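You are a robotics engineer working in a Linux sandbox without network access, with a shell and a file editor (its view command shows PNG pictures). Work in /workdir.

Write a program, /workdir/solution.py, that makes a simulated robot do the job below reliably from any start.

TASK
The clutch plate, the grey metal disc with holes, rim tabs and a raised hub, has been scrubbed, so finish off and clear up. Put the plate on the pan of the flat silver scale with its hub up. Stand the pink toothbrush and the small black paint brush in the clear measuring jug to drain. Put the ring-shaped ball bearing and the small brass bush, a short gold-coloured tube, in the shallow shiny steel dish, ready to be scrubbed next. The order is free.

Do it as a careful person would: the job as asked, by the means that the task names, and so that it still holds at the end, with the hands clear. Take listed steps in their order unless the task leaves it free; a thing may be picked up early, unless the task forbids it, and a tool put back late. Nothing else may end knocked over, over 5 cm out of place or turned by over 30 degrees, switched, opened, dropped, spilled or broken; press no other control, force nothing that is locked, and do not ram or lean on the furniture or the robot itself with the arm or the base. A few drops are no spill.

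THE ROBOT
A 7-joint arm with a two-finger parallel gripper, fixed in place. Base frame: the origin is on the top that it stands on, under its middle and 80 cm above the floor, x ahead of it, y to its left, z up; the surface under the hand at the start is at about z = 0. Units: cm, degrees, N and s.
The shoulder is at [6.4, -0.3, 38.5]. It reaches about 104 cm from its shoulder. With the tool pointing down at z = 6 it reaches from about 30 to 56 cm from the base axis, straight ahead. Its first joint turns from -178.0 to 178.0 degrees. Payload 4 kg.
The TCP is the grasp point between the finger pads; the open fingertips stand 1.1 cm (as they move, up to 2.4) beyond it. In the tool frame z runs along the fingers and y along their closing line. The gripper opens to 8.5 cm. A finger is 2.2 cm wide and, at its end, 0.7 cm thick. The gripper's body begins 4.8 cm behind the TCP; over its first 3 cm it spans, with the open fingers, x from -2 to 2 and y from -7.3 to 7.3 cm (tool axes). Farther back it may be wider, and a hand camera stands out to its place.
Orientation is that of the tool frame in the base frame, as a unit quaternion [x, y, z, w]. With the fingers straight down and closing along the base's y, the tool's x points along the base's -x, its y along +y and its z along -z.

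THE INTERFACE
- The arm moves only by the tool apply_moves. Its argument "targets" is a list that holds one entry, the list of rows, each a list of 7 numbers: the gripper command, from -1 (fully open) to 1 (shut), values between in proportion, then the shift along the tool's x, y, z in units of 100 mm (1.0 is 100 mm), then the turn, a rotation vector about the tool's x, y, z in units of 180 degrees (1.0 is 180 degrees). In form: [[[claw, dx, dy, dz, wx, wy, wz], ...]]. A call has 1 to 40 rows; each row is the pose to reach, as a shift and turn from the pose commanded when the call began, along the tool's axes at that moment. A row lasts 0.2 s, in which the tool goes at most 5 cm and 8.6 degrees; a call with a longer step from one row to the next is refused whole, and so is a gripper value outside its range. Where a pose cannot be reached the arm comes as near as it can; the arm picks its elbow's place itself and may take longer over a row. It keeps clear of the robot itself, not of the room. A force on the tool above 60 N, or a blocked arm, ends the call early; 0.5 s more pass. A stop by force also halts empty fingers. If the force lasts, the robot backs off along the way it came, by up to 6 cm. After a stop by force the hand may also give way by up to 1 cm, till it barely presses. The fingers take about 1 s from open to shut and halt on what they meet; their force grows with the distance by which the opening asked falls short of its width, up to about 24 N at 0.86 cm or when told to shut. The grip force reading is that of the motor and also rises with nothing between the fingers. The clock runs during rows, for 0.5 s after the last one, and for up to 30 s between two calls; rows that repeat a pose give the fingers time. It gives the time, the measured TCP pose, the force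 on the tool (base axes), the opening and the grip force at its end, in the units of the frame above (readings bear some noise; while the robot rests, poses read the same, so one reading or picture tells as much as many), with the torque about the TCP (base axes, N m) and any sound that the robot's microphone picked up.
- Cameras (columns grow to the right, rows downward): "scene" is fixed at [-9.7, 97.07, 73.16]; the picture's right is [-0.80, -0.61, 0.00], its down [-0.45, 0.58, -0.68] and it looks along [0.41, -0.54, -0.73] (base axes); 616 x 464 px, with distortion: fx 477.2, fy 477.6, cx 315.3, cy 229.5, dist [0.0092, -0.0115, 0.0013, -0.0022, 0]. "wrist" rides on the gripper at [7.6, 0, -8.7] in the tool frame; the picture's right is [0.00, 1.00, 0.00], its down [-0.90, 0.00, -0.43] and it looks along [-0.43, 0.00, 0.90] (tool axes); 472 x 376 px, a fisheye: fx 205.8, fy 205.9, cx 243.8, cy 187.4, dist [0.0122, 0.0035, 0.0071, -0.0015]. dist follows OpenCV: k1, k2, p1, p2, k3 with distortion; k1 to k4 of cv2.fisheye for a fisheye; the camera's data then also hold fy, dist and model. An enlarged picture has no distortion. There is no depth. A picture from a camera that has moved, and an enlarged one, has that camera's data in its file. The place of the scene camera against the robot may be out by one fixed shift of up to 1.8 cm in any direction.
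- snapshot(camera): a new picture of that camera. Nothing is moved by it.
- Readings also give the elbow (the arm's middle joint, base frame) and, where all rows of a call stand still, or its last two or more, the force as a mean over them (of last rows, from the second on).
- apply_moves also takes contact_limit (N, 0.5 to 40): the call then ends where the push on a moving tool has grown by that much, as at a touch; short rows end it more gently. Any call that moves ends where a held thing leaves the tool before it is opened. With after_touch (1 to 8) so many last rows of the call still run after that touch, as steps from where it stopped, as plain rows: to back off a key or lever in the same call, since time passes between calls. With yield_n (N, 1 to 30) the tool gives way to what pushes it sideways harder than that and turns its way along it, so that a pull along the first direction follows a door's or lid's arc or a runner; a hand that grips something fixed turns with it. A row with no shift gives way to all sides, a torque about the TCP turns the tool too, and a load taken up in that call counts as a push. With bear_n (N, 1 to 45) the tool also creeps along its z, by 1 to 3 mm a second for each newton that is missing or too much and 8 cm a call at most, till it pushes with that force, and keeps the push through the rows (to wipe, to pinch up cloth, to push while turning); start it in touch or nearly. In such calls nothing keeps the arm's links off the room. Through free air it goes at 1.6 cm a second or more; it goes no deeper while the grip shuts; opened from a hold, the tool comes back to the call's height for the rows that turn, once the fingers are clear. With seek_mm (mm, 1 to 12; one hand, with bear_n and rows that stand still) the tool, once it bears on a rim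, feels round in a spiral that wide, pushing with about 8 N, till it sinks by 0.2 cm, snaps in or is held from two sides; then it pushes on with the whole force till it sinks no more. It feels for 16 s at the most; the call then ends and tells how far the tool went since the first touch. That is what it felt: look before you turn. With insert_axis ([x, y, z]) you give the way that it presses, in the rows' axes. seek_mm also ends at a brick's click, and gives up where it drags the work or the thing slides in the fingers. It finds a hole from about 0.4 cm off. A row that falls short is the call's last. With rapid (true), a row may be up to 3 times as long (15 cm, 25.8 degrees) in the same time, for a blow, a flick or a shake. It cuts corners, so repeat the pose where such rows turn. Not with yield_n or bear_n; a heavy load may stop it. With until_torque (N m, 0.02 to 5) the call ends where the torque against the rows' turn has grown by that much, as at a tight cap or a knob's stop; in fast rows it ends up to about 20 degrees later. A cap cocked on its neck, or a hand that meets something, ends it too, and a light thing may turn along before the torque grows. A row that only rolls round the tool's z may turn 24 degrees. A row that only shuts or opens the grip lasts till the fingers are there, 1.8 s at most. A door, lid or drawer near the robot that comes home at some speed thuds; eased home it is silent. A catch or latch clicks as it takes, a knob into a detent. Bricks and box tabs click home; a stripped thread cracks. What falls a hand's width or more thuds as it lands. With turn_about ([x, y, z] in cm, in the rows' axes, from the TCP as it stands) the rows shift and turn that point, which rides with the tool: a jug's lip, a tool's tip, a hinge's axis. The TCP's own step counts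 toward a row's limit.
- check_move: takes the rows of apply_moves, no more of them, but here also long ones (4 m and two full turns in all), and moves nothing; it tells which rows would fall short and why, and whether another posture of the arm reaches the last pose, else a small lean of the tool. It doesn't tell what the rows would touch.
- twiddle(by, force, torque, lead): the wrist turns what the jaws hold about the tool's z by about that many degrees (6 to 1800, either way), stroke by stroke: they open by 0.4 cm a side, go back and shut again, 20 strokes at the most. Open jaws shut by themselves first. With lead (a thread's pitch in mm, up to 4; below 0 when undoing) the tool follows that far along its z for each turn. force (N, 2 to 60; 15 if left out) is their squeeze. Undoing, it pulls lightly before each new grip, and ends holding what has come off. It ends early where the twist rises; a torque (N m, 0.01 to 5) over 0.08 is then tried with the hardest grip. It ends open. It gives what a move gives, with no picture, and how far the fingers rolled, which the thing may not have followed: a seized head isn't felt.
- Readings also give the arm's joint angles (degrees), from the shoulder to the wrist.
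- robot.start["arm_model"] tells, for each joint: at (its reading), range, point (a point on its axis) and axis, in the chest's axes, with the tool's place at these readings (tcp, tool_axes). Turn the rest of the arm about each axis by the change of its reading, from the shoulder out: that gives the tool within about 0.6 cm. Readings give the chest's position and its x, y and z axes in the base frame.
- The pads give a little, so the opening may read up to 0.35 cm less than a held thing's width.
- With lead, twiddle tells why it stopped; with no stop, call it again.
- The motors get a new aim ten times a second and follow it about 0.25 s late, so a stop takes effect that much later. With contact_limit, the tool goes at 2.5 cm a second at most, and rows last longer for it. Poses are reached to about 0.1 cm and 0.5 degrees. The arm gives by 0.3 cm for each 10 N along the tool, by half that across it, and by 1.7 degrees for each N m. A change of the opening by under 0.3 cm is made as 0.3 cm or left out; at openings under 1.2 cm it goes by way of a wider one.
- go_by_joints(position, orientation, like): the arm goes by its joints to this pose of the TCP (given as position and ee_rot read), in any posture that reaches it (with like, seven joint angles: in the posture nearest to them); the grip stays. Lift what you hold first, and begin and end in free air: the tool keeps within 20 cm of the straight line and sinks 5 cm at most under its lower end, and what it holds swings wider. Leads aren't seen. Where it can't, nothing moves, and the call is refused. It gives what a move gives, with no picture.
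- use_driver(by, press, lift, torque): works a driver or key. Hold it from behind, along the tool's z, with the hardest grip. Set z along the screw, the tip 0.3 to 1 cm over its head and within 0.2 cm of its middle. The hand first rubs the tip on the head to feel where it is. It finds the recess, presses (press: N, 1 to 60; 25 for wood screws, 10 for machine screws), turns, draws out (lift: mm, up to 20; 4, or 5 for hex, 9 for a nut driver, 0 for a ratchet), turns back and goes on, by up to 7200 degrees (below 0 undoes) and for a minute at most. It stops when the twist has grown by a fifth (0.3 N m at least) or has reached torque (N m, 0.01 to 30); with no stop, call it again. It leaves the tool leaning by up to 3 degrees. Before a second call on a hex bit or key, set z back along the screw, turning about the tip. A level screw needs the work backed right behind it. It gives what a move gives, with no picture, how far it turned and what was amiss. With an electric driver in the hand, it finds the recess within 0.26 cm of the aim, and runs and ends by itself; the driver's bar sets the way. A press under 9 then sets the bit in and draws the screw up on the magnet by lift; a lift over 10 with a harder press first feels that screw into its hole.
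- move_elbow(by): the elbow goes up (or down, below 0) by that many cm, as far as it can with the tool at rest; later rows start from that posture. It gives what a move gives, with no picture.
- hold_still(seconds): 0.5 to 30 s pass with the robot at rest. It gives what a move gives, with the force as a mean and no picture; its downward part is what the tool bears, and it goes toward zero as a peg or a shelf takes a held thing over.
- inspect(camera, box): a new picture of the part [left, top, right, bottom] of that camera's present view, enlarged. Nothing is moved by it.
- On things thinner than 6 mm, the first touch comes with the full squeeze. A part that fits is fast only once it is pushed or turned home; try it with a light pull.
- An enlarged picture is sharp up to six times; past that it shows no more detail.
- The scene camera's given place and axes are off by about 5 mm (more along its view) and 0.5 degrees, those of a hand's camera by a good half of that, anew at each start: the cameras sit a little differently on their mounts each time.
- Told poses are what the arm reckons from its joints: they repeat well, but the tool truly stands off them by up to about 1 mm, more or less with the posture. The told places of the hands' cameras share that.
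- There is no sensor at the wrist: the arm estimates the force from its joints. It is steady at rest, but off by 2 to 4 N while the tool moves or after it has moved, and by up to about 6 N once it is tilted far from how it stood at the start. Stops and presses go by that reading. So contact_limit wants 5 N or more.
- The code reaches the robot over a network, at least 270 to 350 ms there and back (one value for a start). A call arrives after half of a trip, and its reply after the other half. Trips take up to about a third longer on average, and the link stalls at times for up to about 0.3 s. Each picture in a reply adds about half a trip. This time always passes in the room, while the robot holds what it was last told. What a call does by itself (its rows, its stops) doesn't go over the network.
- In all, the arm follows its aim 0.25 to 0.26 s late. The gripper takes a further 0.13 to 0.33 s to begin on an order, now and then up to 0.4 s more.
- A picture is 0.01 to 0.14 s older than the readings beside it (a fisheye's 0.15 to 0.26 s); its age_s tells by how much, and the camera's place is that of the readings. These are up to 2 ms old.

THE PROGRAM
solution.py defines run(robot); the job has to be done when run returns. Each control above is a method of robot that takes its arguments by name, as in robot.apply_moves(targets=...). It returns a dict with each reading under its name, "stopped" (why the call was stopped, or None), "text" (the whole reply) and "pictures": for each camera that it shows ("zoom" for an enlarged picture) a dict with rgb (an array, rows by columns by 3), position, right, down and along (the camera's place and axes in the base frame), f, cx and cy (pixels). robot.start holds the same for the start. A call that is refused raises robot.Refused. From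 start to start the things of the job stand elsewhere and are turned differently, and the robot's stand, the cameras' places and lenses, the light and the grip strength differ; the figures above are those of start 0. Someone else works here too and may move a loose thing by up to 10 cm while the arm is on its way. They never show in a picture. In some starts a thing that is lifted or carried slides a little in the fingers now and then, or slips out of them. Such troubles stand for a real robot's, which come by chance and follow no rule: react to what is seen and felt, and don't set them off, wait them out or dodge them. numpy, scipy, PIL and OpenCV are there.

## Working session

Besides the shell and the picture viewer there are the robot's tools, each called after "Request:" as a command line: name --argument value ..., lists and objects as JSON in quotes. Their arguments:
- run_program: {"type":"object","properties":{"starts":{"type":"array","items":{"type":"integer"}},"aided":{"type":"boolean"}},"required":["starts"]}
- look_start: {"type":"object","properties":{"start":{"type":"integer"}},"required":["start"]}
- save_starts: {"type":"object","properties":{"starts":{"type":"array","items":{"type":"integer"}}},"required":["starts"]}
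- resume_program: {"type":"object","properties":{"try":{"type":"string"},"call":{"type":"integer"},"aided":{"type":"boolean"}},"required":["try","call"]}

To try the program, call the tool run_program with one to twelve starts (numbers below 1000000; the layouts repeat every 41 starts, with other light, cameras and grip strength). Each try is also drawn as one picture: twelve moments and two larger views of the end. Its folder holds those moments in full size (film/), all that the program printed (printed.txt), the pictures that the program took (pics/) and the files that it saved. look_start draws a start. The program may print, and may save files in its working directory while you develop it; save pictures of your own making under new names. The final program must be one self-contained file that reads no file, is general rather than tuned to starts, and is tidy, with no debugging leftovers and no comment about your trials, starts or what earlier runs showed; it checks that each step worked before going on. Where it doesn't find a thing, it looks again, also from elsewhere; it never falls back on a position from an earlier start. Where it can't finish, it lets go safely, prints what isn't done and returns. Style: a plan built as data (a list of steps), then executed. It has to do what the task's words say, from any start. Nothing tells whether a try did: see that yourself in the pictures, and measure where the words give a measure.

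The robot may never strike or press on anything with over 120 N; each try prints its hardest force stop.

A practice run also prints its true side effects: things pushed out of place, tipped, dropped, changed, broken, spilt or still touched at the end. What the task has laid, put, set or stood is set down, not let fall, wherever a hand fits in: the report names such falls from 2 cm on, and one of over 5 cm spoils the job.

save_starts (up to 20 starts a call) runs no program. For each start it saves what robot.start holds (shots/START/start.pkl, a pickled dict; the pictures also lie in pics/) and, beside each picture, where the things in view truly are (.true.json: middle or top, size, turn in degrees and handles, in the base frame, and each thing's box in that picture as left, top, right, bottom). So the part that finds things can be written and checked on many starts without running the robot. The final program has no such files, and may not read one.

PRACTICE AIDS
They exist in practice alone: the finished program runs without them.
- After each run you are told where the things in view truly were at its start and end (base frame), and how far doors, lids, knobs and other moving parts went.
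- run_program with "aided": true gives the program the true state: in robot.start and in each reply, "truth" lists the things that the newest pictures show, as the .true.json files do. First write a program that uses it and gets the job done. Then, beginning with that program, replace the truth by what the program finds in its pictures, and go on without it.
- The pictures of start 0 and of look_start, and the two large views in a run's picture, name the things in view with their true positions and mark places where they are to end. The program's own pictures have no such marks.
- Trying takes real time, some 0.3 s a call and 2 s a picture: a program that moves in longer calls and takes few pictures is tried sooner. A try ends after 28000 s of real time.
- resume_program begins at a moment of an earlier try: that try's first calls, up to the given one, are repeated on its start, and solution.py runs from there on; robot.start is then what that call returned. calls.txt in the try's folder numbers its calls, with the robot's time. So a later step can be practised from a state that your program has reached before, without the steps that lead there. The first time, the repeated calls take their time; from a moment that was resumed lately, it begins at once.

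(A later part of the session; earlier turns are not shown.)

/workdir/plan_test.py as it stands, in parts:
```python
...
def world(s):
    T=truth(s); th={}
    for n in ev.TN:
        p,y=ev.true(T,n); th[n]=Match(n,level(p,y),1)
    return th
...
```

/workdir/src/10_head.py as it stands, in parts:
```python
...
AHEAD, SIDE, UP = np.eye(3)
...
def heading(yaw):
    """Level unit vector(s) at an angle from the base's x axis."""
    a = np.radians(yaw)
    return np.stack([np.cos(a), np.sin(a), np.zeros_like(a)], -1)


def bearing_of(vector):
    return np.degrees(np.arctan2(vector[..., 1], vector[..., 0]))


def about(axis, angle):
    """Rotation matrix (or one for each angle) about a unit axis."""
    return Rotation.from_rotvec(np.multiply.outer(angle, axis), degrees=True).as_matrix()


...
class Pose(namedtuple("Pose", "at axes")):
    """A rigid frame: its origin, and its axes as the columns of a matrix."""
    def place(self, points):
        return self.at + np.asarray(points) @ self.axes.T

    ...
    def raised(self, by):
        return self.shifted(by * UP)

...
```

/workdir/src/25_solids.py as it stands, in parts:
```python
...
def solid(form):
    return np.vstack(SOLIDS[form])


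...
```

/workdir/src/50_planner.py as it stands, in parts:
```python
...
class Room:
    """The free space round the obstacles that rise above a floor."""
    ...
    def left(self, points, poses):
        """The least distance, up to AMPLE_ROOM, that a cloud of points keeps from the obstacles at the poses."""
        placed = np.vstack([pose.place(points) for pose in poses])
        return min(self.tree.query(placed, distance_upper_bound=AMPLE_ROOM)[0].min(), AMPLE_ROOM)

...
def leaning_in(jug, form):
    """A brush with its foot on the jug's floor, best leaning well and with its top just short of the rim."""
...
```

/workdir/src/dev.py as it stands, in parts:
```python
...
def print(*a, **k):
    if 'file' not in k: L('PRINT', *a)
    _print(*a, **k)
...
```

```bash
cd /workdir && cat src/60_bench.py
```

```text
# ------------------------------------------------------------------------------------ the bench

def forms_of(name):
    return FORMS.get(name, (name,))


def is_sure(match):
    return match is not None and match.score >= LOOKS[match.form].sure


def change(before, after):
    """How far a thing has moved between two matches; eight degrees count as a centimetre."""
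    if before.form != after.form:
        return np.inf
    period = LOOKS[after.form].symmetry
    turned = (after.pose.yaw - before.pose.yaw + period / 2) % period - period / 2 if period else 0
    return length(after.pose.at - before.pose.at) + abs(turned) / 8


def height_map(clouds):
    """Centimetre cells (x, y, height) of all that stands well above the bench."""
    heights = np.zeros((300, 300), int)
    for cloud in clouds:
        cells, votes = np.unique(np.round(cloud).astype(int), axis=0, return_counts=True)
        cells = cells[(votes >= 8) & (np.abs(cells) < 150).all(1)]
        np.maximum.at(heights, (cells[:, 0] + 150, cells[:, 1] + 150), cells[:, 2])
    return heights


def columns(heights, explained):
    """Points that fill the height map's larger patches, leaving out the cells near explained points."""
    standing = heights > 2
    known = np.zeros_like(standing)
    known[tuple(np.round(explained[:, :2]).astype(int).T + 150)] = True
    standing &= ~ndimage.binary_dilation(ndimage.binary_fill_holes(known), iterations=2)
    patches, _ = ndimage.label(standing, np.ones((3, 3)))
    standing &= (np.bincount(patches.ravel()) >= 12)[patches]
    tops = np.column_stack([np.argwhere(standing) - 150, heights[standing]])
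    points = np.vstack([tops - depth * UP for depth in np.arange(0, 28, 1.5)])
    return points[points[:, 2] > 0]


MOST_SEARCHES = 2
Held = namedtuple("Held", "name grasp")


class Bench:
    """What is known of the bench, and the looks and moves by which the arm learns it."""

    def __init__(self, robot):
        self.arm = Arm(robot)
        scene = camera_of(robot.start["pictures"]["scene"])
        aim = scene.at - scene.axes[:, 2] * scene.at[2] / scene.axes[2, 2]
        self.middle = float(np.clip(bearing_of(aim - SHOULDER), -72, 46))
        self.things = {}
        self.clutter = np.zeros((0, 3))
        self.held = None
        self.searches = Counter()

    def room(self, without=None, floor=0.0):
        parts = [match.pose.place(solid(match.form)) for name, match in self.things.items() if name != without]
        return Room(np.vstack([STAND, self.clutter, *parts]), floor)

    def load(self):
        """The convex parts of the held thing, in the tool frame."""
        if not self.held:
            return []
        return [self.held.grasp.in_hand.inverse().place(part) for part in SOLIDS[self.things[self.held.name].form]]

    def route(self, tool, onward=()):
        """A free way to a pose that the arm can follow, and go on from; or None."""
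        points = np.vstack([hand(self.arm.gap), *self.load()])
        room = self.room(self.held.name if self.held else None)
        ways = itertools.islice(routes(self.arm.tool, tool, points, room), 4)
        return next((way for way in ways if self.arm.reaches(way + list(onward))), None)

    def travel(self, tool):
        way = self.route(tool)
        if not way:
            raise Setback("there is no free way")
        self.arm.go(way)

    def views(self, box, tile):
        blockers = [self.arm.tool.place(part) for part in gripper(self.arm.gap) + self.load()]
        return [View(picture, blockers) for picture in self.arm.pictures(box, tile)]

    def views_of(self, name, at, margin):
        """Views of a thing near a place, from where the hand is."""
        points = solid(name)
        reach = length(points[:, :2]).max() + margin
        return self.views(self.arm.box_round(at * [1, 1, 0] + cone(reach, 0, reach - margin / 2, points[:, 2].max(), 3)), 190)

    def floor_at(self, at, name):
        """The height of what a thing would lie on at a place."""
        local = {other: match.pose.inverse().place(at) for other, match in self.things.items() if other != name}
        if "scale" in local and np.all(np.abs(local["scale"][:2]) < [11, 8.5]):
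            return PAN[2]
        return DISH_FLOOR if "dish" in local and length(local["dish"][:2]) < 6.5 else 0.0

    def best_match(self, views, name, at, radius, **options):
        floor = self.floor_at(at, name) if name in HOLDS else 0.0
        matches = [match for form in forms_of(name) for match in search(views, form, at, radius, floor, **options)]
        best = max(matches, key=lambda match: match.score, default=None)
        if best and name in HOLDS and radius > 1 and self.floor_at(best.pose.at, name) != floor:
            return self.best_match(views, name, best.pose.at, 1, **options)
        return best

    def glance(self, name):
        """Check from where the hand is that a thing is still in its place, and measure that anew."""
        known = self.things[name]
        match = self.best_match(self.views_of(name, known.pose.at, 3), name, known.pose.at, 1.5, count=2,
                                yaws=(known.pose.yaw - 8, known.pose.yaw + 8))
        if not is_sure(match):
            match = self.best_match(self.views_of(name, known.pose.at, 12), name, known.pose.at, 12)
        if is_sure(match):
            self.things[name] = match
        return is_sure(match)

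    def go_to_see(self, name, at, aside=0.0):
        """Bring the camera over a place, or beside it, so that neither the hand nor its load hides it."""
        out = at - SHOULDER
        height = 46 if name == "jug" else 40
        radius = np.clip(length(out[:2]) + (-6 if self.held else 3), 36, 76)
        tilt = max(0, (2 if self.held else 14) + np.degrees(np.arctan2(length(out[:2]) - radius, height)))
        self.travel(self.arm.under_camera(bearing_of(out) + np.degrees(aside / radius), radius, height, tilt))

    def look_closely(self, name, at, aside=0.0):
        self.go_to_see(name, at, aside)
        match = self.best_match(self.views_of(name, at, 12), name, at, 12)
        if is_sure(match):
            self.things[name] = match
        return is_sure(match)

    def locate(self, name):
        """Find a thing anew: where it was, from two sides, and else by a survey."""
        if name in self.things and any(self.look_closely(name, self.things[name].pose.at, aside) for aside in (0, -9)):
            return
        self.searches[name] += 1
        if self.searches[name] > MOST_SEARCHES or name not in self.survey([name]):
            raise Setback(f"the {name} was not found")

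    def sweep(self, azimuths, radius, height, tilt, box):
        """Views from a row of camera places round the shoulder, beginning at the nearer end."""
        azimuths = sorted(azimuths, reverse=bool(to_polar(self.arm.tool)[0] > np.mean(azimuths)))
        row = []
        for azimuth in azimuths:
            self.travel(self.arm.under_camera(azimuth, radius, height, tilt))
            row.append(self.views(box, 120))
        return row

    def survey(self, names):
        """Look over the whole bench, map its clutter, and return those of the named things that were found."""
        middle = self.middle + np.random.uniform(-4, 4)
        rows = [self.sweep(middle + 13 * np.arange(-3, 4), 52, 56, 13, [129, 25, 359, 245]),
                self.sweep(middle + 20 * np.arange(-2, 3), 36, 50, 0, [129, 90, 359, 205])]
        heights = height_map([stereo(first, second) for row in rows for first, second in zip(row, row[1:])])
        views = [view for row in rows for place in row for view in place]
        centre = SHOULDER + 55 * heading(middle)
        found = []
        for name in names:
            matches = [match for form in forms_of(name) for match in search(views, form, centre, 64, step=0.3, count=6)]
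            matches.sort(key=lambda match: -match.score)
            if matches and matches[0].score > max(0.6, 1.4 * max([match.score for match in matches[1:]], default=0)):
                self.things[name] = matches[0]
                found.append(name)
            elif any(self.look_closely(name, match.pose.at) for match in matches[:6] if strain(self.over(match.pose.at)) < np.inf):
                found.append(name)
        self.clutter = columns(heights, np.vstack([STAND] + [match.pose.place(solid(match.form)) for match in self.things.values()]))
        return found

    @staticmethod
    def over(at):
        """A tool pose that tells whether a place can be worked at."""
        out = at - SHOULDER
        return Pose(at + 8 * UP, pointing(bearing_of(out), np.interp(length(out[:2]), [30, 65, 95], [-25, 0, 55])))

    def standing_match(self, views, name):
        """The best fit of a brush that stands on the jug's floor and leans on its rim."""
        jug, foot_x = self.things["jug"].pose, solid(name)[:, 0].min()

        def poses_of(rows):
            foot = jug.at + np.column_stack([rows[:, :2], np.full(len(rows), JUG_FLOOR)])
            along = jug.at + rows[:, 3:4] * heading(rows[:, 2]) + JUG_RIM * UP - foot
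            along /= length(along)[:, None]
            across = np.cross(UP, along)
            across /= np.maximum(length(across), 1e-6)[:, None]
            axes = np.stack([along, across, np.cross(along, across)], -1) @ about(AHEAD, rows[:, 4])
            return foot - foot_x * along - BRUSH_MIDDLE * axes[:, :, 2], axes

        probes = LOOKS[name].probes
        rows = grid(np.arange(-4.2, 4.3, 0.7), np.arange(-4.2, 4.3, 0.7), range(0, 360, 4), [5.2], [0])
        rows = rows[length(rows[:, :2]) < 4.5]
        rough = score(views, probes[::2] * np.r_[np.ones(6), 2, 2, 2], *poses_of(rows))
        value, best = max((refine(views, probes, poses_of, row, [0.3, 0.3, 2, 0.3, 20]) for row in rows[np.argsort(-rough)[:8]]),
                          key=lambda fit: fit[0])
        origins, axes = poses_of(best[None])
        return Match(name, Pose(origins[0], axes[0]), value)

    def measure_held_brush(self):
        """See how the held brush sits in the fingers: it may have slid along or pivoted between the pads."""
        name, grasp = self.held
        expected = self.arm.tool.then(grasp.in_hand.inverse())
        box = self.arm.box_round(expected.place(block(-12, 7, -3.5, 3.5, -3, 3, 3)))
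        blockers = [self.arm.tool.place(part) for part in gripper(self.arm.gap)]
        views = [View(picture, blockers, expected) for picture in self.arm.pictures(box, 190)]
        pivot = np.array(HOLDS[name][0].point, float)

        def poses_of(rows):
            axes = about(SIDE, rows[:, 3]) @ about(UP, rows[:, 4])
            return pivot + rows[:, :3] - axes @ pivot, axes

        rows = grid(np.arange(-2, 2.1, 0.25), np.arange(-0.45, 0.5, 0.15), [0], np.arange(-30, 31, 1.5), [-1.5, 0, 1.5])
        origins, axes = poses_of(rows)
        scores = score(views, LOOKS[name].probes, origins, axes) - np.abs(rows) @ [0.07, 0.05, 0, 0.005, 0.01]
        best = scores.argmax()
        if scores[best] >= 0.8 * LOOKS[name].sure:
            self.held = Held(name, grasp._replace(in_hand=Pose(origins[best], axes[best]).inverse().then(grasp.in_hand)))
        return scores[best], rows[best]
```

```bash
cd /workdir && cat src/70_job.py src/dev.py; cat plan_test.py kk.py show.py lg.sh sub.py
```

```text
# -------------------------------------------------------------------------------------- the job

def lies_on_the_pan(bench, step):
    scale = bench.things[step.target].pose
    match = bench.best_match(bench.views_of(step.target, scale.at, 2), step.thing, scale.place(PAN), 2)
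    return match if is_sure(match) and length(match.pose.at - scale.place(PAN)) < 1.8 else None


def lies_in_the_dish(bench, step):
    dish = bench.things[step.target].pose
    match = bench.best_match(bench.views_of(step.target, dish.at, 2), step.thing, dish.at, 6)
    if not is_sure(match):
        return None
    return match if length(match.pose.place(solid(match.form))[:, :2] - dish.at[:2]).max() < 7.0 else None


def stands_in_the_jug(bench, step):
    jug = bench.things[step.target].pose
    views = []
    for aside in (-16, 16):
        bench.go_to_see(step.target, jug.at, aside)
        views += bench.views(bench.arm.box_round(jug.place(cone(6, 0, 9, 20, 3))), 190)
    match = bench.standing_match(views, step.thing)
    return match if match.score > 0.3 else None


# goals: the poses that the thing may be set down in; check: its match, if it is seen to be where it belongs.
Step = namedtuple("Step", "thing target goals check words")
PLAN = [
    Step("bush", "dish", at_the_side_of, lies_in_the_dish, "put the brass bush in the steel dish"),
    Step("bearing", "dish", amid, lies_in_the_dish, "put the ball bearing in the steel dish"),
    Step("plate", "scale", on_the_pan, lies_on_the_pan, "put the clutch plate on the scale's pan, hub up"),
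    Step("paint brush", "jug", leaning_in, stands_in_the_jug, "stand the paint brush in the jug"),
    Step("toothbrush", "jug", leaning_in, stands_in_the_jug, "stand the toothbrush in the jug"),
]
TRIES = 7


class Job:
    """Carries out steps on the bench."""

    def __init__(self, robot):
        self.bench = Bench(robot)
        self.arm = self.bench.arm
        self.things = self.bench.things
        self.known_places = []

    def begin(self):
        found = self.bench.survey(list(dict.fromkeys(name for step in PLAN for name in (step.target, step.thing))))
        self.known_places = [self.things[name].pose.at * [1, 1, 0] for name in found if name in HOLDS]

    def spare_goals(self, form):
        """Poses on the bare bench: where the things to be cleared up lay, and between those places."""
        return handy_on_the_bench([(a + b) / 2 for a, b in itertools.combinations_with_replacement(self.known_places, 2)], form)

    def room_for(self, name, goals):
        """The room for setting a thing down: what it is set down on is no obstacle."""
        points = solid(self.things[name].form)
        return self.bench.room(name, min((goal.pose.place(points)[:, 2].min() for goal in goals[:1]), default=0.0))

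    def choices(self, step):
        """Grasps from the best on, each with whether it serves to finish the step or only to move the thing on."""
        match = self.things[step.thing]
        room = self.bench.room(step.thing, match.pose.at[2])
        holds = HOLDS[match.form]
        for final, holds, goals in ((True, holds, step.goals(self.things[step.target].pose, match.form)),
                                    (False, holds + SPARE_HOLDS.get(match.form, []), self.spare_goals(match.form))):
            options = [(grasp.cost, grasp) for grasp in grasps(match, holds, room)]
            goal_room = self.room_for(step.thing, goals)
            for _ in range(3):
                _, grasp = cheapest(options, lambda option: release(
                    match.form, option, goals, goal_room, match.pose.then(option.at_pick))[0])
                if not grasp:
                    break
                yield grasp, final
                options = [option for option in options if option[1] is not grasp]

    def hover(self, name, plan):
        """Follow plan()'s way until a last look shows that the thing aimed at is still as it was planned for."""
        confirmed = False
        for _ in range(4):
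            planned = self.things[name]
            way, choice = plan()
            self.arm.go(way)
            seen = self.bench.glance(name)
            if not seen and not confirmed:
                self.bench.locate(name)
            steady = change(planned, self.things[name]) < 1.3
            if steady and (seen or confirmed):
                return choice, planned
            confirmed = steady
        raise Setback(f"the {name} does not stay in place")

    def pick(self, step):
        """Take the thing up. Returns whether the grasp serves to finish the step."""
        def plan():
            for grasp, final in self.choices(step):
                tool = self.things[step.thing].pose.then(grasp.at_pick)
                way = self.bench.route(tool.raised(LOOKING_HEIGHT), [tool])
                if way:
                    return way, (grasp, final)
            raise Setback(f"there is no way to grasp the {step.thing}")

        (grasp, final), planned = self.hover(step.thing, plan)
        pose = self.things[step.thing].pose
        tool = (pose if LOOKS[planned.form].symmetry == 360 else Pose(pose.at, planned.pose.axes)).then(grasp.at_pick)
        self.arm.set_gap(grasp.width + OPENING_TO_PICK)
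        self.arm.go([tool.raised(4.5)])
        if self.arm.lower(tool) > 0.5:
            raise Setback(f"the fingers met something above the {step.thing}")
        self.arm.set_gap(0)
        if not max(0.5, grasp.width - 0.9) < self.arm.gap < grasp.width + 0.6:
            raise Setback(f"the fingers missed the {step.thing}")
        self.bench.held = Held(step.thing, grasp)
        self.arm.go([tool.raised(4.3 if pose.at[2] else 2.5)], 1.5)
        return final

    def set_down(self, goals_of, target=None):
        """Carry the held thing to the best of goals_of(its form), lower it, let go and lift the hand clear."""
        name = self.bench.held.name
        form = self.things[name].form

        def plan():
            goals, grasp = goals_of(form), self.bench.held.grasp
            room = self.room_for(name, goals)
            for _ in range(6):
                _, goal = release(form, grasp, goals, room, self.arm.tool)
                if not goal:
                    break
                tool = goal.pose.then(grasp.in_hand)
                way = self.bench.route(tool.raised(goal.approach), [tool])
                if way:
                    return way, goal
                goals = [other for other in goals if not np.allclose(other.pose.axes, goal.pose.axes)]
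            raise Setback(f"there is no way to set the {name} down")

        if target:
            goal, planned = self.hover(target, plan)
            goal = goal._replace(pose=goal.pose.shifted(self.things[target].pose.at - planned.pose.at))
        else:
            way, goal = plan()
            self.arm.go(way)
        if target == "jug":
            self.bench.measure_held_brush()
        tool = goal.pose.then(self.bench.held.grasp.in_hand)
        self.arm.go([tool.raised(goal.approach)])
        if self.arm.lower(tool.raised(-0.1)) > 1.5:
            raise Setback(f"the {name} met something on the way down")
        self.things[name] = self.things[name]._replace(pose=goal.pose)
        self.let_go(self.arm.tool.at[2] + 8)

    def let_go(self, height):
        """Open the fingers a little, lift the hand to a height, and open them wide."""
        self.arm.set_gap(self.arm.gap + OPENING_TO_LEAVE)
        self.bench.held = None
        self.arm.go([within_reach(self.arm.tool.raised(max(0, height - self.arm.tool.at[2])))], 2.0)
        self.arm.set_gap(FULL_GAP)

    def recover(self):
        """After a setback: set down what is still held, or note where it fell, and lift the hand clear."""
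        self.arm.settle()
        held = self.bench.held
        if held and self.arm.gap > 0.5:
            self.arm.go([within_reach(self.arm.tool.raised(2))])
            self.set_down(self.spare_goals)
            return
        if held:
            lost = self.arm.tool.then(held.grasp.in_hand.inverse())
            self.things[held.name] = self.things[held.name]._replace(pose=level(lost.at * [1, 1, 0], lost.yaw))
        self.let_go(13)

    def is_done(self, step):
        """Look whether the step's thing is where it belongs, if it may be."""
        places = [self.things[name].pose.at[:2] for name in (step.thing, step.target) if name in self.things]
        if len(places) == 2 and length(places[0] - places[1]) > 14:
            return False
        self.bench.locate(step.target)
        match = step.check(self.bench, step)
        if match:
            self.things[step.thing] = match
        return match is not None

    def seek(self, step):
        """Find the step's thing anew. Returns whether it turns out to be where it belongs."""
        if self.is_done(step):
            return True
        self.bench.locate(step.thing)
        return self.is_done(step)

    def carry_out(self, step, look_first):
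        """Work at a step until it is seen to be done or the tries are used up. Returns which."""
        look_first = look_first or not {step.thing, step.target} <= set(self.things)
        set_back = False
        for _ in range(TRIES):
            try:
                if set_back:
                    self.recover()
                set_back = False
                if look_first and self.seek(step):
                    return True
                look_first = self.pick(step)
                if look_first:
                    self.set_down(lambda form: step.goals(self.things[step.target].pose, form), step.target)
                else:
                    self.set_down(self.spare_goals)
            except Setback as setback:
                print(f"Setback: {setback}.")
                set_back = look_first = True
        self.let_go_safely()
        return False

    def let_go_safely(self):
        try:
            self.recover()
        except Setback:
            if self.bench.held:
                self.arm.lower(self.arm.tool.raised(-self.arm.tool.at[2]))
                self.arm.set_gap(self.arm.gap + OPENING_TO_LEAVE)
                self.bench.held = None
            self.arm.follow([within_reach(self.arm.tool.raised(10))])


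def run(robot):
    job = Job(robot)
    job.begin()
    for last_look in (False, True):
        done = [job.carry_out(step, last_look) for step in PLAN]
    for step, is_done in zip(PLAN, done):
        print(("Done: " if is_done else "NOT DONE: ") + step.words)


# ---- development wrapper (not part of the final program)
import pickle, time, traceback, functools
_T0 = time.time()
_log = open('log.txt', 'w')
_S = dict(truth={}, clock=0, pics=[], n=0, tag='', calls=0)
_TN = {'plate':'clutch plate','scale':'parts scale pan','dish':'bolt dish','jug':'measuring jug','bearing':'ball bearing','bush':'brass bush','lying bush':'brass bush','toothbrush':'toothbrush','paint brush':'oil brush'}
def L(*a):
    print(f"[{_S['calls']:3d} {_S['clock']:5.0f}s cpu{time.process_time():4.0f}]", *a, file=_log, flush=True)
def _r(x, n=1): return np.round(np.asarray(x, float), n).tolist()
def _true(n):
    t = _S['truth'].get(_TN[n])
    if not t: return None
    p = np.array(t.get('centre', t.get('top')), float); y = t['yaw']
    if n == 'jug': p = p - 1.5 * heading(y)
    if n == 'scale': y += 90; p = p - 1.8 * heading(y)
    if n == 'paint brush': y += 180
    return p, y, t.get('tilt')
def _m(m):
    if m is None: return 'None'
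    s = f"{m.form} {m.score:.2f} at {_r(m.pose.at)} yaw {m.pose.yaw:.0f}"
    if abs(m.pose.axes[2, 0]) > .1: s += f" lean {np.degrees(np.arccos(m.pose.axes[2,0])):.0f}"
    t = _true(m.form)
    if t: s += f" | err {_r((m.pose.at - t[0])[:2], 2)} yaw {(m.pose.yaw - t[1] + 180) % 360 - 180:.0f} z {t[0][2]} tilt {t[2]}"
    return s
class _Spy:
    def __init__(s, robot):
        s.r = robot; s.start = robot.start; s.Refused = robot.Refused; s.note(robot.start)
    def note(s, r):
        for t in r.get('truth') or []:
            o = _S['truth'].get(t['name'])
            held = _S.get('bench') and _S['bench'].held
            if held and _TN[held.name] == t['name']:
                if 'position' in r:
                    tool = Pose(np.array(r['position']), Rotation.from_quat(r['ee_rot']).as_matrix())
                    want = tool.then(held.grasp.in_hand.inverse()); pts = solid(held.name)
                    off = want.inverse().place(t['centre']) - [0, 0, pts[:, 2].max() / 2]
                    el = np.degrees(np.arcsin(abs(want.axes[2, 0]))) if 'brush' in held.name else np.degrees(np.arccos(min(1, want.axes[2, 2])))
                    _S['inhand'] = f"INHAND {_r(off, 2)} tilt {t['tilt']}/{el:.0f}"
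            elif o and 'centre' in t and length(np.subtract(o['centre'], t['centre'])) > .5 and t['name'] in _TN.values():
                L('   TRUTH moved', t['name'], o['centre'], '->', t['centre'], 'yaw', o['yaw'], t['yaw'], 'tilt', t['tilt'])
            _S['truth'][t['name']] = t
        _S['clock'] = r.get('clock', _S['clock'])
    def __getattr__(s, k):
        def f(**kw):
            if _S['calls'] > 900 or time.time() - _T0 > 1200: raise SystemError('development guard: too long')
            r = getattr(s.r, k)(**kw); s.note(r); _S['calls'] += 1
            if k == 'apply_moves':
                L(f"  move {len(kw['targets'][0])}{'cl' if 'contact_limit' in kw else ''} {_r(r['position'])} gap {r['finger_gap']} {r['gripper_force']:.0f}N Fz {r['force'][2]} j {[round(j) for j in r['joint angles']]}".replace(', ', ','), _S.pop('inhand', ''), *(['STOP', r['stopped'][:60]] if r['stopped'] else []), *[l for l in r['text'].split('\n') if 'sound' in l.lower() or 'heard' in l.lower()])
            if k == 'check_move' and 'every row is in reach' not in r['text']: L('  CHECK', r['text'][:260].replace('\n', ' '))
            if k == 'inspect': _S['pics'].append(dict(r['pictures']['zoom']))
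            return r
        return f
def _wrap(cls, name, show):
    f = getattr(cls, name)
    def g(self, *a, **k):
        n0 = len(_S['pics'])
        r = f(self, *a, **k); show(self, r, a, k, n0); return r
    setattr(cls, name, g)
def _keep(b, what, name, pics, extra=None):
    _S['n'] += 1
    d = dict(what=what, name=name, pics=pics, tool=tuple(b.arm.tool), gap=b.arm.gap, load=b.load(), truth=dict(_S['truth']), things={k: (m.form, tuple(m.pose), m.score) for k, m in b.things.items()}, extra=extra)
    pickle.dump(d, open(f"k{_S['n']:03d}_{what}_{name.replace(' ', '')}.pkl", 'wb'))
    return _S['n']
def _views(b, r, a, k, n0): _S['prev'] = _S.get('last', []); _S['last'] = _S['pics'][n0:]; _S['pics'] = []
_wrap(Bench, 'views', _views)
_wrap(Bench, 'best_match', lambda b, r, a, k, n0: L('match', _keep(b, 'near' if 'yaws' in k else 'look', a[1], _S['last'], (a[2], a[3])), 'r', a[3], _m(r)))
_wrap(Bench, 'standing_match', lambda b, r, a, k, n0: L('standing', _keep(b, 'stand', a[1], _S['prev'] + _S['last']), _m(r)))
_wrap(Bench, 'measure_held_brush', lambda b, r, a, k, n0: L('in hand', _keep(b, 'held', b.held.name, _S['pics'][n0:], tuple(b.held.grasp.in_hand)), r and (round(r[0], 2), _r(r[1], 2))))
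def _surveyed(b, r, a, k, n0):
    L('survey', a, 'clutter', len(b.clutter)); np.save('clutter.npy', b.clutter.astype(np.float16))
    for m in b.things.values(): L('   ', _m(m))
_wrap(Bench, 'survey', _surveyed)
_wrap(Bench, 'route', lambda b, r, a, k, n0: L('route to', _r(to_polar(a[0]), 0), r and (len(r), 'top', round(max(p.at[2] for p in r)))))
_choices = Job.choices
def _ch(self, step):
    for g, final in _choices(self, step):
        L('CHOICE', step.thing, 'final' if final else 'STAGING', f'cost {g.cost:.2f} tilt {np.degrees(np.arcsin(g.in_hand.axes[2,0])):.0f} at', _r(g.at_pick.at), 'width', g.width); yield g, final
Job.choices = _ch
_wrap(Bench, '__init__', lambda b, r, a, k, n0: _S.update(bench=b))
_print = print
def print(*a, **k):
    if 'file' not in k: L('PRINT', *a)
    _print(*a, **k)
_run = run
def run(robot):
    try: _run(_Spy(robot))
    except Exception: L(traceback.format_exc()); raise
from kk import *
from lay import truth
import ev
def world(s):
    T=truth(s); th={}
    for n in ev.TN:
        p,y=ev.true(T,n); th[n]=Match(n,level(p,y),1)
    return th
C=world(0)['scale'].pose.inverse().place(np.load('runs/012_start0/clutter.npy').astype(float))
C=np.vstack([C,world(1)['scale'].pose.inverse().place(np.load('runs/012_start1/clutter.npy').astype(float))])
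class SimArm(Arm):
    def __init__(s): s.tool=Pose(np.array([50.,0,30]),pointing(0,0)); s.gap=8.5; s.tops=[]
    def reaches(s,p): return True
    def go(s,p,stride=0): s.tool=p[-1]; s.top=max(q.at[2] for q in p); s.tops.append(s.top)
    def lower(s,p): s.tool=p; s.low=p; return 0
    def set_gap(s,g): s.gap=g if g else s.width
def sim(s,move=None):
    j=Job.__new__(Job); b=j.bench=Bench.__new__(Bench); j.arm=b.arm=SimArm(); j.things=b.things=world(s); b.held=None
    b.clutter=b.things['scale'].pose.place(C); b.glance=lambda n:True; b.measure_held_brush=lambda:None
    j.arm.tool=j.arm.under_camera if False else Pose(SHOULDER*[1,1,0]+45*heading(bearing_of(b.things['plate'].pose.at-SHOULDER))+30*UP,pointing(bearing_of(b.things['plate'].pose.at-SHOULDER),0))
    j.known_places=[m.pose.at for n,m in j.things.items() if n in HOLDS]
    if move: move(j)
    ch=j.choices
    def choices(step):
        for g,f in ch(step): j.arm.width=g.width; j.g=g; yield g,f
    j.choices=choices; out=f'{s:2d}'; t0=time.time()
    for step in PLAN:
        out+=' | '+step.thing[:2]
        try:
            for k in range(3):
                final=j.pick(step); g=j.g; tl=np.degrees(np.arcsin(g.in_hand.axes[2,0])); sp=to_polar(j.arm.low)[5]; j.arm.tops=[]
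                if final: j.set_down(lambda form: step.goals(j.things[step.target].pose, form), step.target)
                else: j.set_down(j.spare_goals)
                P=j.things[step.thing].pose; r=j.room_for(step.thing,[Goal(0,P,0)]); rm=min(r.left(solid(step.thing),[P.raised(h) for h in range(0,14,2)]),r.left(hand(g.width+1.3),[j.arm.low]))
                out+=f" {'' if final else 'S'}t{tl:.0f} {sp:.0f}>{to_polar(j.arm.low)[5]:.0f} c{g.cost:.1f} r{rm:.1f} h{j.arm.tops[0]:.0f}"
                b.go_to_see(step.target if final else step.thing,P.at*[1,1,0]) if final and 0 else None
                if final: break
            else: out+=' LOOP'
            if step.thing=='paint brush':
                J=j.things['jug'].pose.at; d=heading(P.yaw); ax=about(UP,P.yaw)@about(SIDE,33-90)
                j.things[step.thing]=Match(step.thing,Pose(J-3.8*d+.7*UP-ax@[-8.8,0,.65],ax),1)
            az=bearing_of(P.at-SHOULDER); j.arm.tool=within_reach(Pose(P.at*[1,1,0]+(37 if 'brush' in step.thing else 30)*UP,pointing(az,10)))
        except Setback as e: out+=f' FAIL({e})'; b.held=None; j.arm.gap=8.5; j.arm.tool=within_reach(j.arm.tool.raised(20))
    print(out,f'{time.time()-t0:.0f}s',flush=True)
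if __name__=='__main__':
    for s in eval(sys.argv[1]): sim(s)
import pickle,glob,sys,time,os
os.chdir('/workdir')
for f in sorted(glob.glob('src/[0-9]*.py')): exec(open(f).read())
from tile import tile
class FakeArm(Arm):
    def __init__(s,d): s.tool=Pose(*d['tool']); s.gap=d['gap']; s.pics=d['pics']
    def box_round(s,p): return None
    def pictures(s,b,t): return s.pics
def load(run,n):
    d=pickle.load(open(glob.glob(f'runs/{run}/k{n:03d}_*.pkl')[0],'rb'))
    b=Bench.__new__(Bench); b.arm=FakeArm(d); b.things={k:Match(v[0],Pose(*v[1]),v[2]) for k,v in d['things'].items()}
    b.held=None; b.load=lambda:d['load']
    c=f'runs/{run}/clutter.npy'; b.clutter=np.load(c).astype(float) if os.path.exists(c) else np.zeros((0,3))
    return b,d
def draw(view,probes,pose):
    im=np.clip((view.grey-view.grey[view.seen>0].min())/np.ptp(view.grey[view.seen>0])*255,0,255).astype('u1') if view.seen.any() else view.seen.astype('u1')
    im=cv2.cvtColor(im,cv2.COLOR_GRAY2BGR); im[view.seen==0]//=3
    for (u,v),w in zip(view.pixels(pose.place(probes[:,:3])),probes[:,6:].sum(1)): cv2.circle(im,(int(u),int(v)),1,(0,255,0) if w>0 else (0,0,255),-1)
    return im
import sys,glob,pickle
from tile import tile
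d=glob.glob(f'runs/{sys.argv[1]}')[0]; ims=[]
for n in sys.argv[2].split(','):
    for f in glob.glob(f'{d}/k{int(n):03d}_*.pkl'):
        ims+=[p['rgb'][...,::-1] for p in pickle.load(open(f,'rb'))['pics']]
tile(ims,'my/a.png',min(len(ims),int(sys.argv[3]) if len(sys.argv)>3 else 4),size=int(sys.argv[4]) if len(sys.argv)>4 else 380,gamma=.8)
#!/bin/bash
# compact log: lg.sh RUN [pattern]
grep -E "${2:-PRINT|STOP|CHOICE|TRUTH|INHAND|in hand|standing|CHECK|Trace}" /workdir/runs/$1/log.txt | sed -E 's/ cpu *[0-9]+//; s/ j \[[^]]*\]//; s/  +/ /g; s/, /,/g' | cut -c1-${3:-170}
def sub(f,*pairs):
    f='/workdir/src/'+f; s=open(f).read()
    for a,b in zip(pairs[::2],pairs[1::2]):
        assert a in s,(f,a); s=s.replace(a,b)
    open(f,'w').write(s)
```

```bash
cd /workdir && ls runs runs/012_start1 | head -80; nproc; free -g; cat lay.py; cat ev.py; cat shots/0/pics/*scene*.true.json | head -c 5000
```

```text
runs:
004_start0
005_start0
006_start0
007_start2
008_start0
008_start11
008_start22
008_start26
008_start3
008_start34
008_start35
008_start5
008_start6
008_start7
008_start8
008_start9
009_start0
009_start22
009_start5
009_start6
009_start7
010_start0
011_start0
012_start0
012_start1
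012_start3
012_start8

runs/012_start1:
clutter.npy
k001_look_jug.pkl
k002_look_toothbrush.pkl
k003_look_paintbrush.pkl
k004_near_bush.pkl
k005_near_dish.pkl
k006_look_dish.pkl
k007_look_bush.pkl
k008_near_bearing.pkl
k009_near_dish.pkl
k010_look_dish.pkl
k011_look_bearing.pkl
k012_near_plate.pkl
k013_near_scale.pkl
k014_look_scale.pkl
k015_look_plate.pkl
k016_near_toothbrush.pkl
k017_near_jug.pkl
k018_held_toothbrush.pkl
k019_look_jug.pkl
k020_stand_toothbrush.pkl
k021_near_paintbrush.pkl
k022_near_paintbrush.pkl
k023_near_paintbrush.pkl
k024_near_paintbrush.pkl
k025_near_paintbrush.pkl
k026_near_paintbrush.pkl
k027_near_paintbrush.pkl
k028_near_paintbrush.pkl
k029_near_paintbrush.pkl
k030_near_paintbrush.pkl
k031_near_paintbrush.pkl
k032_near_paintbrush.pkl
k033_near_paintbrush.pkl
k034_near_paintbrush.pkl
k035_near_paintbrush.pkl
k036_near_paintbrush.pkl
k037_near_paintbrush.pkl
k038_near_paintbrush.pkl
k039_near_paintbrush.pkl
k040_near_paintbrush.pkl
k041_near_paintbrush.pkl
k042_near_paintbrush.pkl
k043_near_paintbrush.pkl
k044_near_paintbrush.pkl
k045_near_paintbrush.pkl
log.txt
printed.txt
solution.py
2
               total        used        free      shared  buff/cache   available
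Mem:               3           0           3           0           0           3
Swap:              0           0           0
import json,pickle,glob,numpy as np
def truth(s):
    t=json.load(open(f'shots/{s}/pics/000_scene.true.json'))
    w=json.load(open(f'shots/{s}/pics/000_wrist.true.json'))
    d={x['name']:x for x in w['things']}; d.update({x['name']:x for x in t['things']})
    return d
if __name__=='__main__':
  allo={}
  for s in range(60):
    d=truth(s); st=pickle.load(open(f'shots/{s}/start.pkl','rb'))
    sc=d.get('parts scale pan')
    if sc is None: print(s,'no scale'); continue
    a=np.radians(sc['yaw']+90); R=np.array([[np.cos(a),np.sin(a)],[-np.sin(a),np.cos(a)]])
    o=np.array(sc['top'][:2])
    f=lambda p: R@(np.array(p[:2])-o)
    line=f"{s:2d} rot{sc['yaw']+90:5.0f} base({f([0,0])[0]:4.0f},{f([0,0])[1]:4.0f}) scale r{np.hypot(*o):3.0f}|"
    for n in ['clutch plate','bolt dish','ball bearing','brass bush','measuring jug','oil brush','toothbrush']:
        if n in d:
            p=f(d[n]['centre']); line+=f" {n.split()[-1][:4]}({p[0]:3.0f},{p[1]:3.0f},{(d[n]['yaw']-sc['yaw']-90+180)%360-180:4.0f}) r{np.hypot(*d[n]['centre'][:2]):2.0f}"
            if d[n]['tilt']>4: line+='TILT'
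        else: line+=' '+n+' MISSING'
    for n,x in d.items():
        if 'centre' in x: allo.setdefault(n,(np.round(f(x['centre']),1),x['centre'][2],x.get('size'),None if 'yaw' not in x else x['yaw']-sc['yaw']-90))
    if s<44: print(line)
  for n,v in allo.items(): print(n,v)
import pickle,glob,time,sys
for f in ['10_head','20_shapes','25_solids','30_vision']: exec(open(f'src/{f}.py').read())
FILES=sorted(glob.glob('runs/00[789]_*/data.pkl'))
TN={'plate':'clutch plate','scale':'parts scale pan','dish':'bolt dish','jug':'measuring jug','bearing':'ball bearing','bush':'brass bush','toothbrush':'toothbrush','paint brush':'oil brush'}
def true(T,n):
    t=T[TN[n]]; p=np.array(t.get('centre',t.get('top')),float); y=t['yaw']
    if n=='jug': p=p-1.5*heading(y)
    if n=='scale': y+=90; p=p-1.8*heading(y)
    if n=='paint brush': y+=180
    p[2]=0; return p,y
def hid(s):
    tool=Pose(np.array(s['p']),Rotation.from_quat(s['q']).as_matrix())
    return [tool.place(p) for p in gripper(s['gap'])]
def rep(ms,p,y,n):
    good=[m for m in ms if length(m.pose.at[:2]-p[:2])<1.2 and (LOOKS[n].symmetry==0 or abs((m.pose.yaw-y+180)%360-180)<10)]
    bad=[m.score for m in ms if not any(m is g for g in good)]
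    return (good[0].score if good else 0),max(bad+[0]),(good[0] if good else None)
if __name__=='__main__':
  names=sys.argv[2].split(',') if len(sys.argv)>2 else list(TN)
  print(' '*14,' '.join(f'{n[:11]:11s}' for n in names))
  for f in FILES:
    D=pickle.load(open(f,'rb')); T=D['truth']; t0=time.time(); line=''
    if sys.argv[1]=='s':
        vs=[View(t,hid(s)) for s in D['survey'] for t in s['tiles']]
        c=np.mean([v.eye for v in vs],0)*1.15
        for n in names:
            a,b,m=rep(search(vs,n,c,62,step=.3,count=6),*true(T,n),n); line+=f'{a:.2f}/{b:.2f}   '
    else:
        for n in names:
            s=[c for c in D['close'] if c['name']==TN[n]][0]; p,y=true(T,n)
            a,b,m=rep(search([View(s['tiles'][0],hid(s))],n,p,12),p,y,n); line+=f'{a:.2f}/{b:.2f}'
            line+=f'({length(m.pose.at-p)*10:.0f})' if m else '(-)'
    print(f[5:16].ljust(14),line,f'{time.time()-t0:.0f}s',flush=True)
{"time_s": 0.0, "things": [{"name": "clutch plate", "centre": [41.8, 48.1, 1.7], "size": [12.3, 12.3, 3.4], "yaw": 5.0, "tilt": 0, "foot_top_z": [0.0, 3.4], "box": [237, 197, 295, 240]}, {"name": "parts scale pan", "top": [44.8, 65.0, 1.8], "size": [14.6, 14.0], "yaw": -90.0}, {"name": "toothbrush", "centre": [44.1, 26.9, 0.7], "size": [19.0, 1.6, 1.5], "yaw": 125.0, "tilt": 3, "foot_top_z": [0.0, 1.5], "box": [312, 138, 321, 191]}, {"name": "measuring jug", "centre": [24.6, 17.2, 7.3], "size": [17.3, 12.0, 14.5], "yaw": 99.0, "tilt": 0, "foot_top_z": [0.0, 14.5], "handles": [[23.4, 25.2, 8.0]], "box": [389, 103, 450, 187]}, {"name": "oil brush", "centre": [63.3, 50.1, 0.7], "size": [17.6, 4.1, 1.3], "yaw": -107.0, "tilt": 0, "foot_top_z": [0.0, 1.3], "handles": [[64.8, 55.0, 0.6]], "box": [150, 161, 227, 199]}, {"name": "ball bearing", "centre": [21.6, 46.1, 0.8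], "size": [5.2, 5.2, 1.5], "yaw": 139.0, "tilt": 0, "foot_top_z": [0.0, 1.5], "box": [337, 243, 363, 268]}, {"name": "bolt dish", "centre": [16.6, 68.3, 2.1], "size": [15.0, 14.6, 4.2], "yaw": -81.0, "tilt": 0, "foot_top_z": [0.0, 4.2], "box": [253, 302, 346, 387]}, {"name": "brass bush", "centre": [32.4, 50.4, 1.1], "size": [1.6, 1.6, 2.2], "yaw": -110.0, "tilt": 0, "foot_top_z": [0.0, 2.2], "box": [289, 236, 297, 248]}, {"name": "parts scale tare button", "centre": [34.4, 59.5, 1.9], "handles": [[34.4, 59.5, 2.1]], "moves": "slides", "axis": [0.0, 0.0, -1.0], "now": -0.0, "shut_open": [0.0, 0.2], "box": [250, 259, 260, 267]}]}
```

View /workdir/start0/pics/000_scene.png

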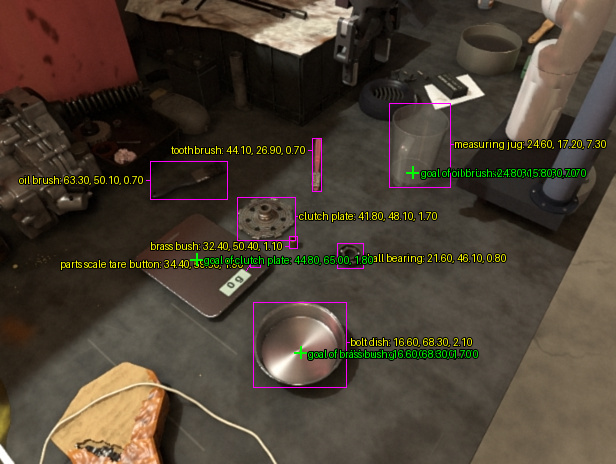

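```bash
cd /workdir && cat > t7.py <<'E'
from plan_test import *
th=world(0); J=th['jug'].pose.at
def diag(yaw,lean=33):
    d=heading(yaw); ax=about(UP,yaw)@about(SIDE,lean-90)
    return Pose(J-3.8*d+.7*UP-ax@[-8.8,0,.65],ax)
pb=diag(0).place(solid('paint brush'))
jug=th['jug'].pose.place(solid('jug'))
goals=leaning_in(th['jug'].pose,'toothbrush'); print(len(goals))
R=Room(np.vstack([pb,jug]),0.6); R1=Room(pb); R2=Room(jug,.6)
res=[]
for g in goals:
    way=[g.pose.raised(h) for h in np.arange(0,g.approach,2)]
    res.append((R.left(solid('toothbrush'),way),R1.left(solid('toothbrush'),way),R2.left(solid('toothbrush'),way),np.round(g.pose.place([-9.5,0,.65])-J,1),round(bearing_of(g.pose.axes[:,0])),round(np.degrees(np.arccos(g.pose.axes[2,0])))))
res.sort(key=lambda r:-r[0])
for r in res[:20]: print(np.round(r[:3],2),*r[3:])
E
python3 t7.py
```

```text
1086
[0.43 0.43 0.77] [-0.5  3.1  0.7] 60 5
[0.43 0.43 0.77] [-0.5 -3.1  0.7] -60 5
[0.4  0.4  0.79] [0.5 3.1 0.7] 120 5
[0.4  0.4  0.78] [ 0.5 -3.1  0.7] -120 5
[0.31 0.31 0.75] [-0.5  3.1  0.8] 0 13
[0.31 0.31 0.73] [-0.5 -3.1  0.8] 0 13
[0.31 0.31 0.79] [2.4 2.  0.7] 90 5
[0.31 0.31 0.78] [ 2.4 -2.   0.7] -90 5
[0.31 0.31 0.76] [0.5 3.1 0.8] 180 13
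[0.31 0.31 0.74] [ 0.5 -3.1  0.8] 180 13
[0.31 0.31 0.93] [-0.5  3.1  0.7] 180 5
[0.31 0.31 0.92] [-0.5 -3.1  0.7] 180 5
[0.3 0.3 1. ] [-0.5  3.1  0.7] 0 5
[0.3 0.3 1. ] [-0.5 -3.1  0.7] 0 5
[0.3  0.3  0.99] [0.5 3.1 0.7] 180 5
[0.3 0.3 1. ] [ 0.5 -3.1  0.7] 180 5
[0.3  0.3  0.92] [0.5 3.1 0.7] 0 5
[0.3  0.3  0.93] [ 0.5 -3.1  0.7] 0 5
[0.29 0.29 0.86] [0.5 3.1 0.7] 150 5
[0.29 0.29 0.85] [ 0.5 -3.1  0.7] -150 5
```

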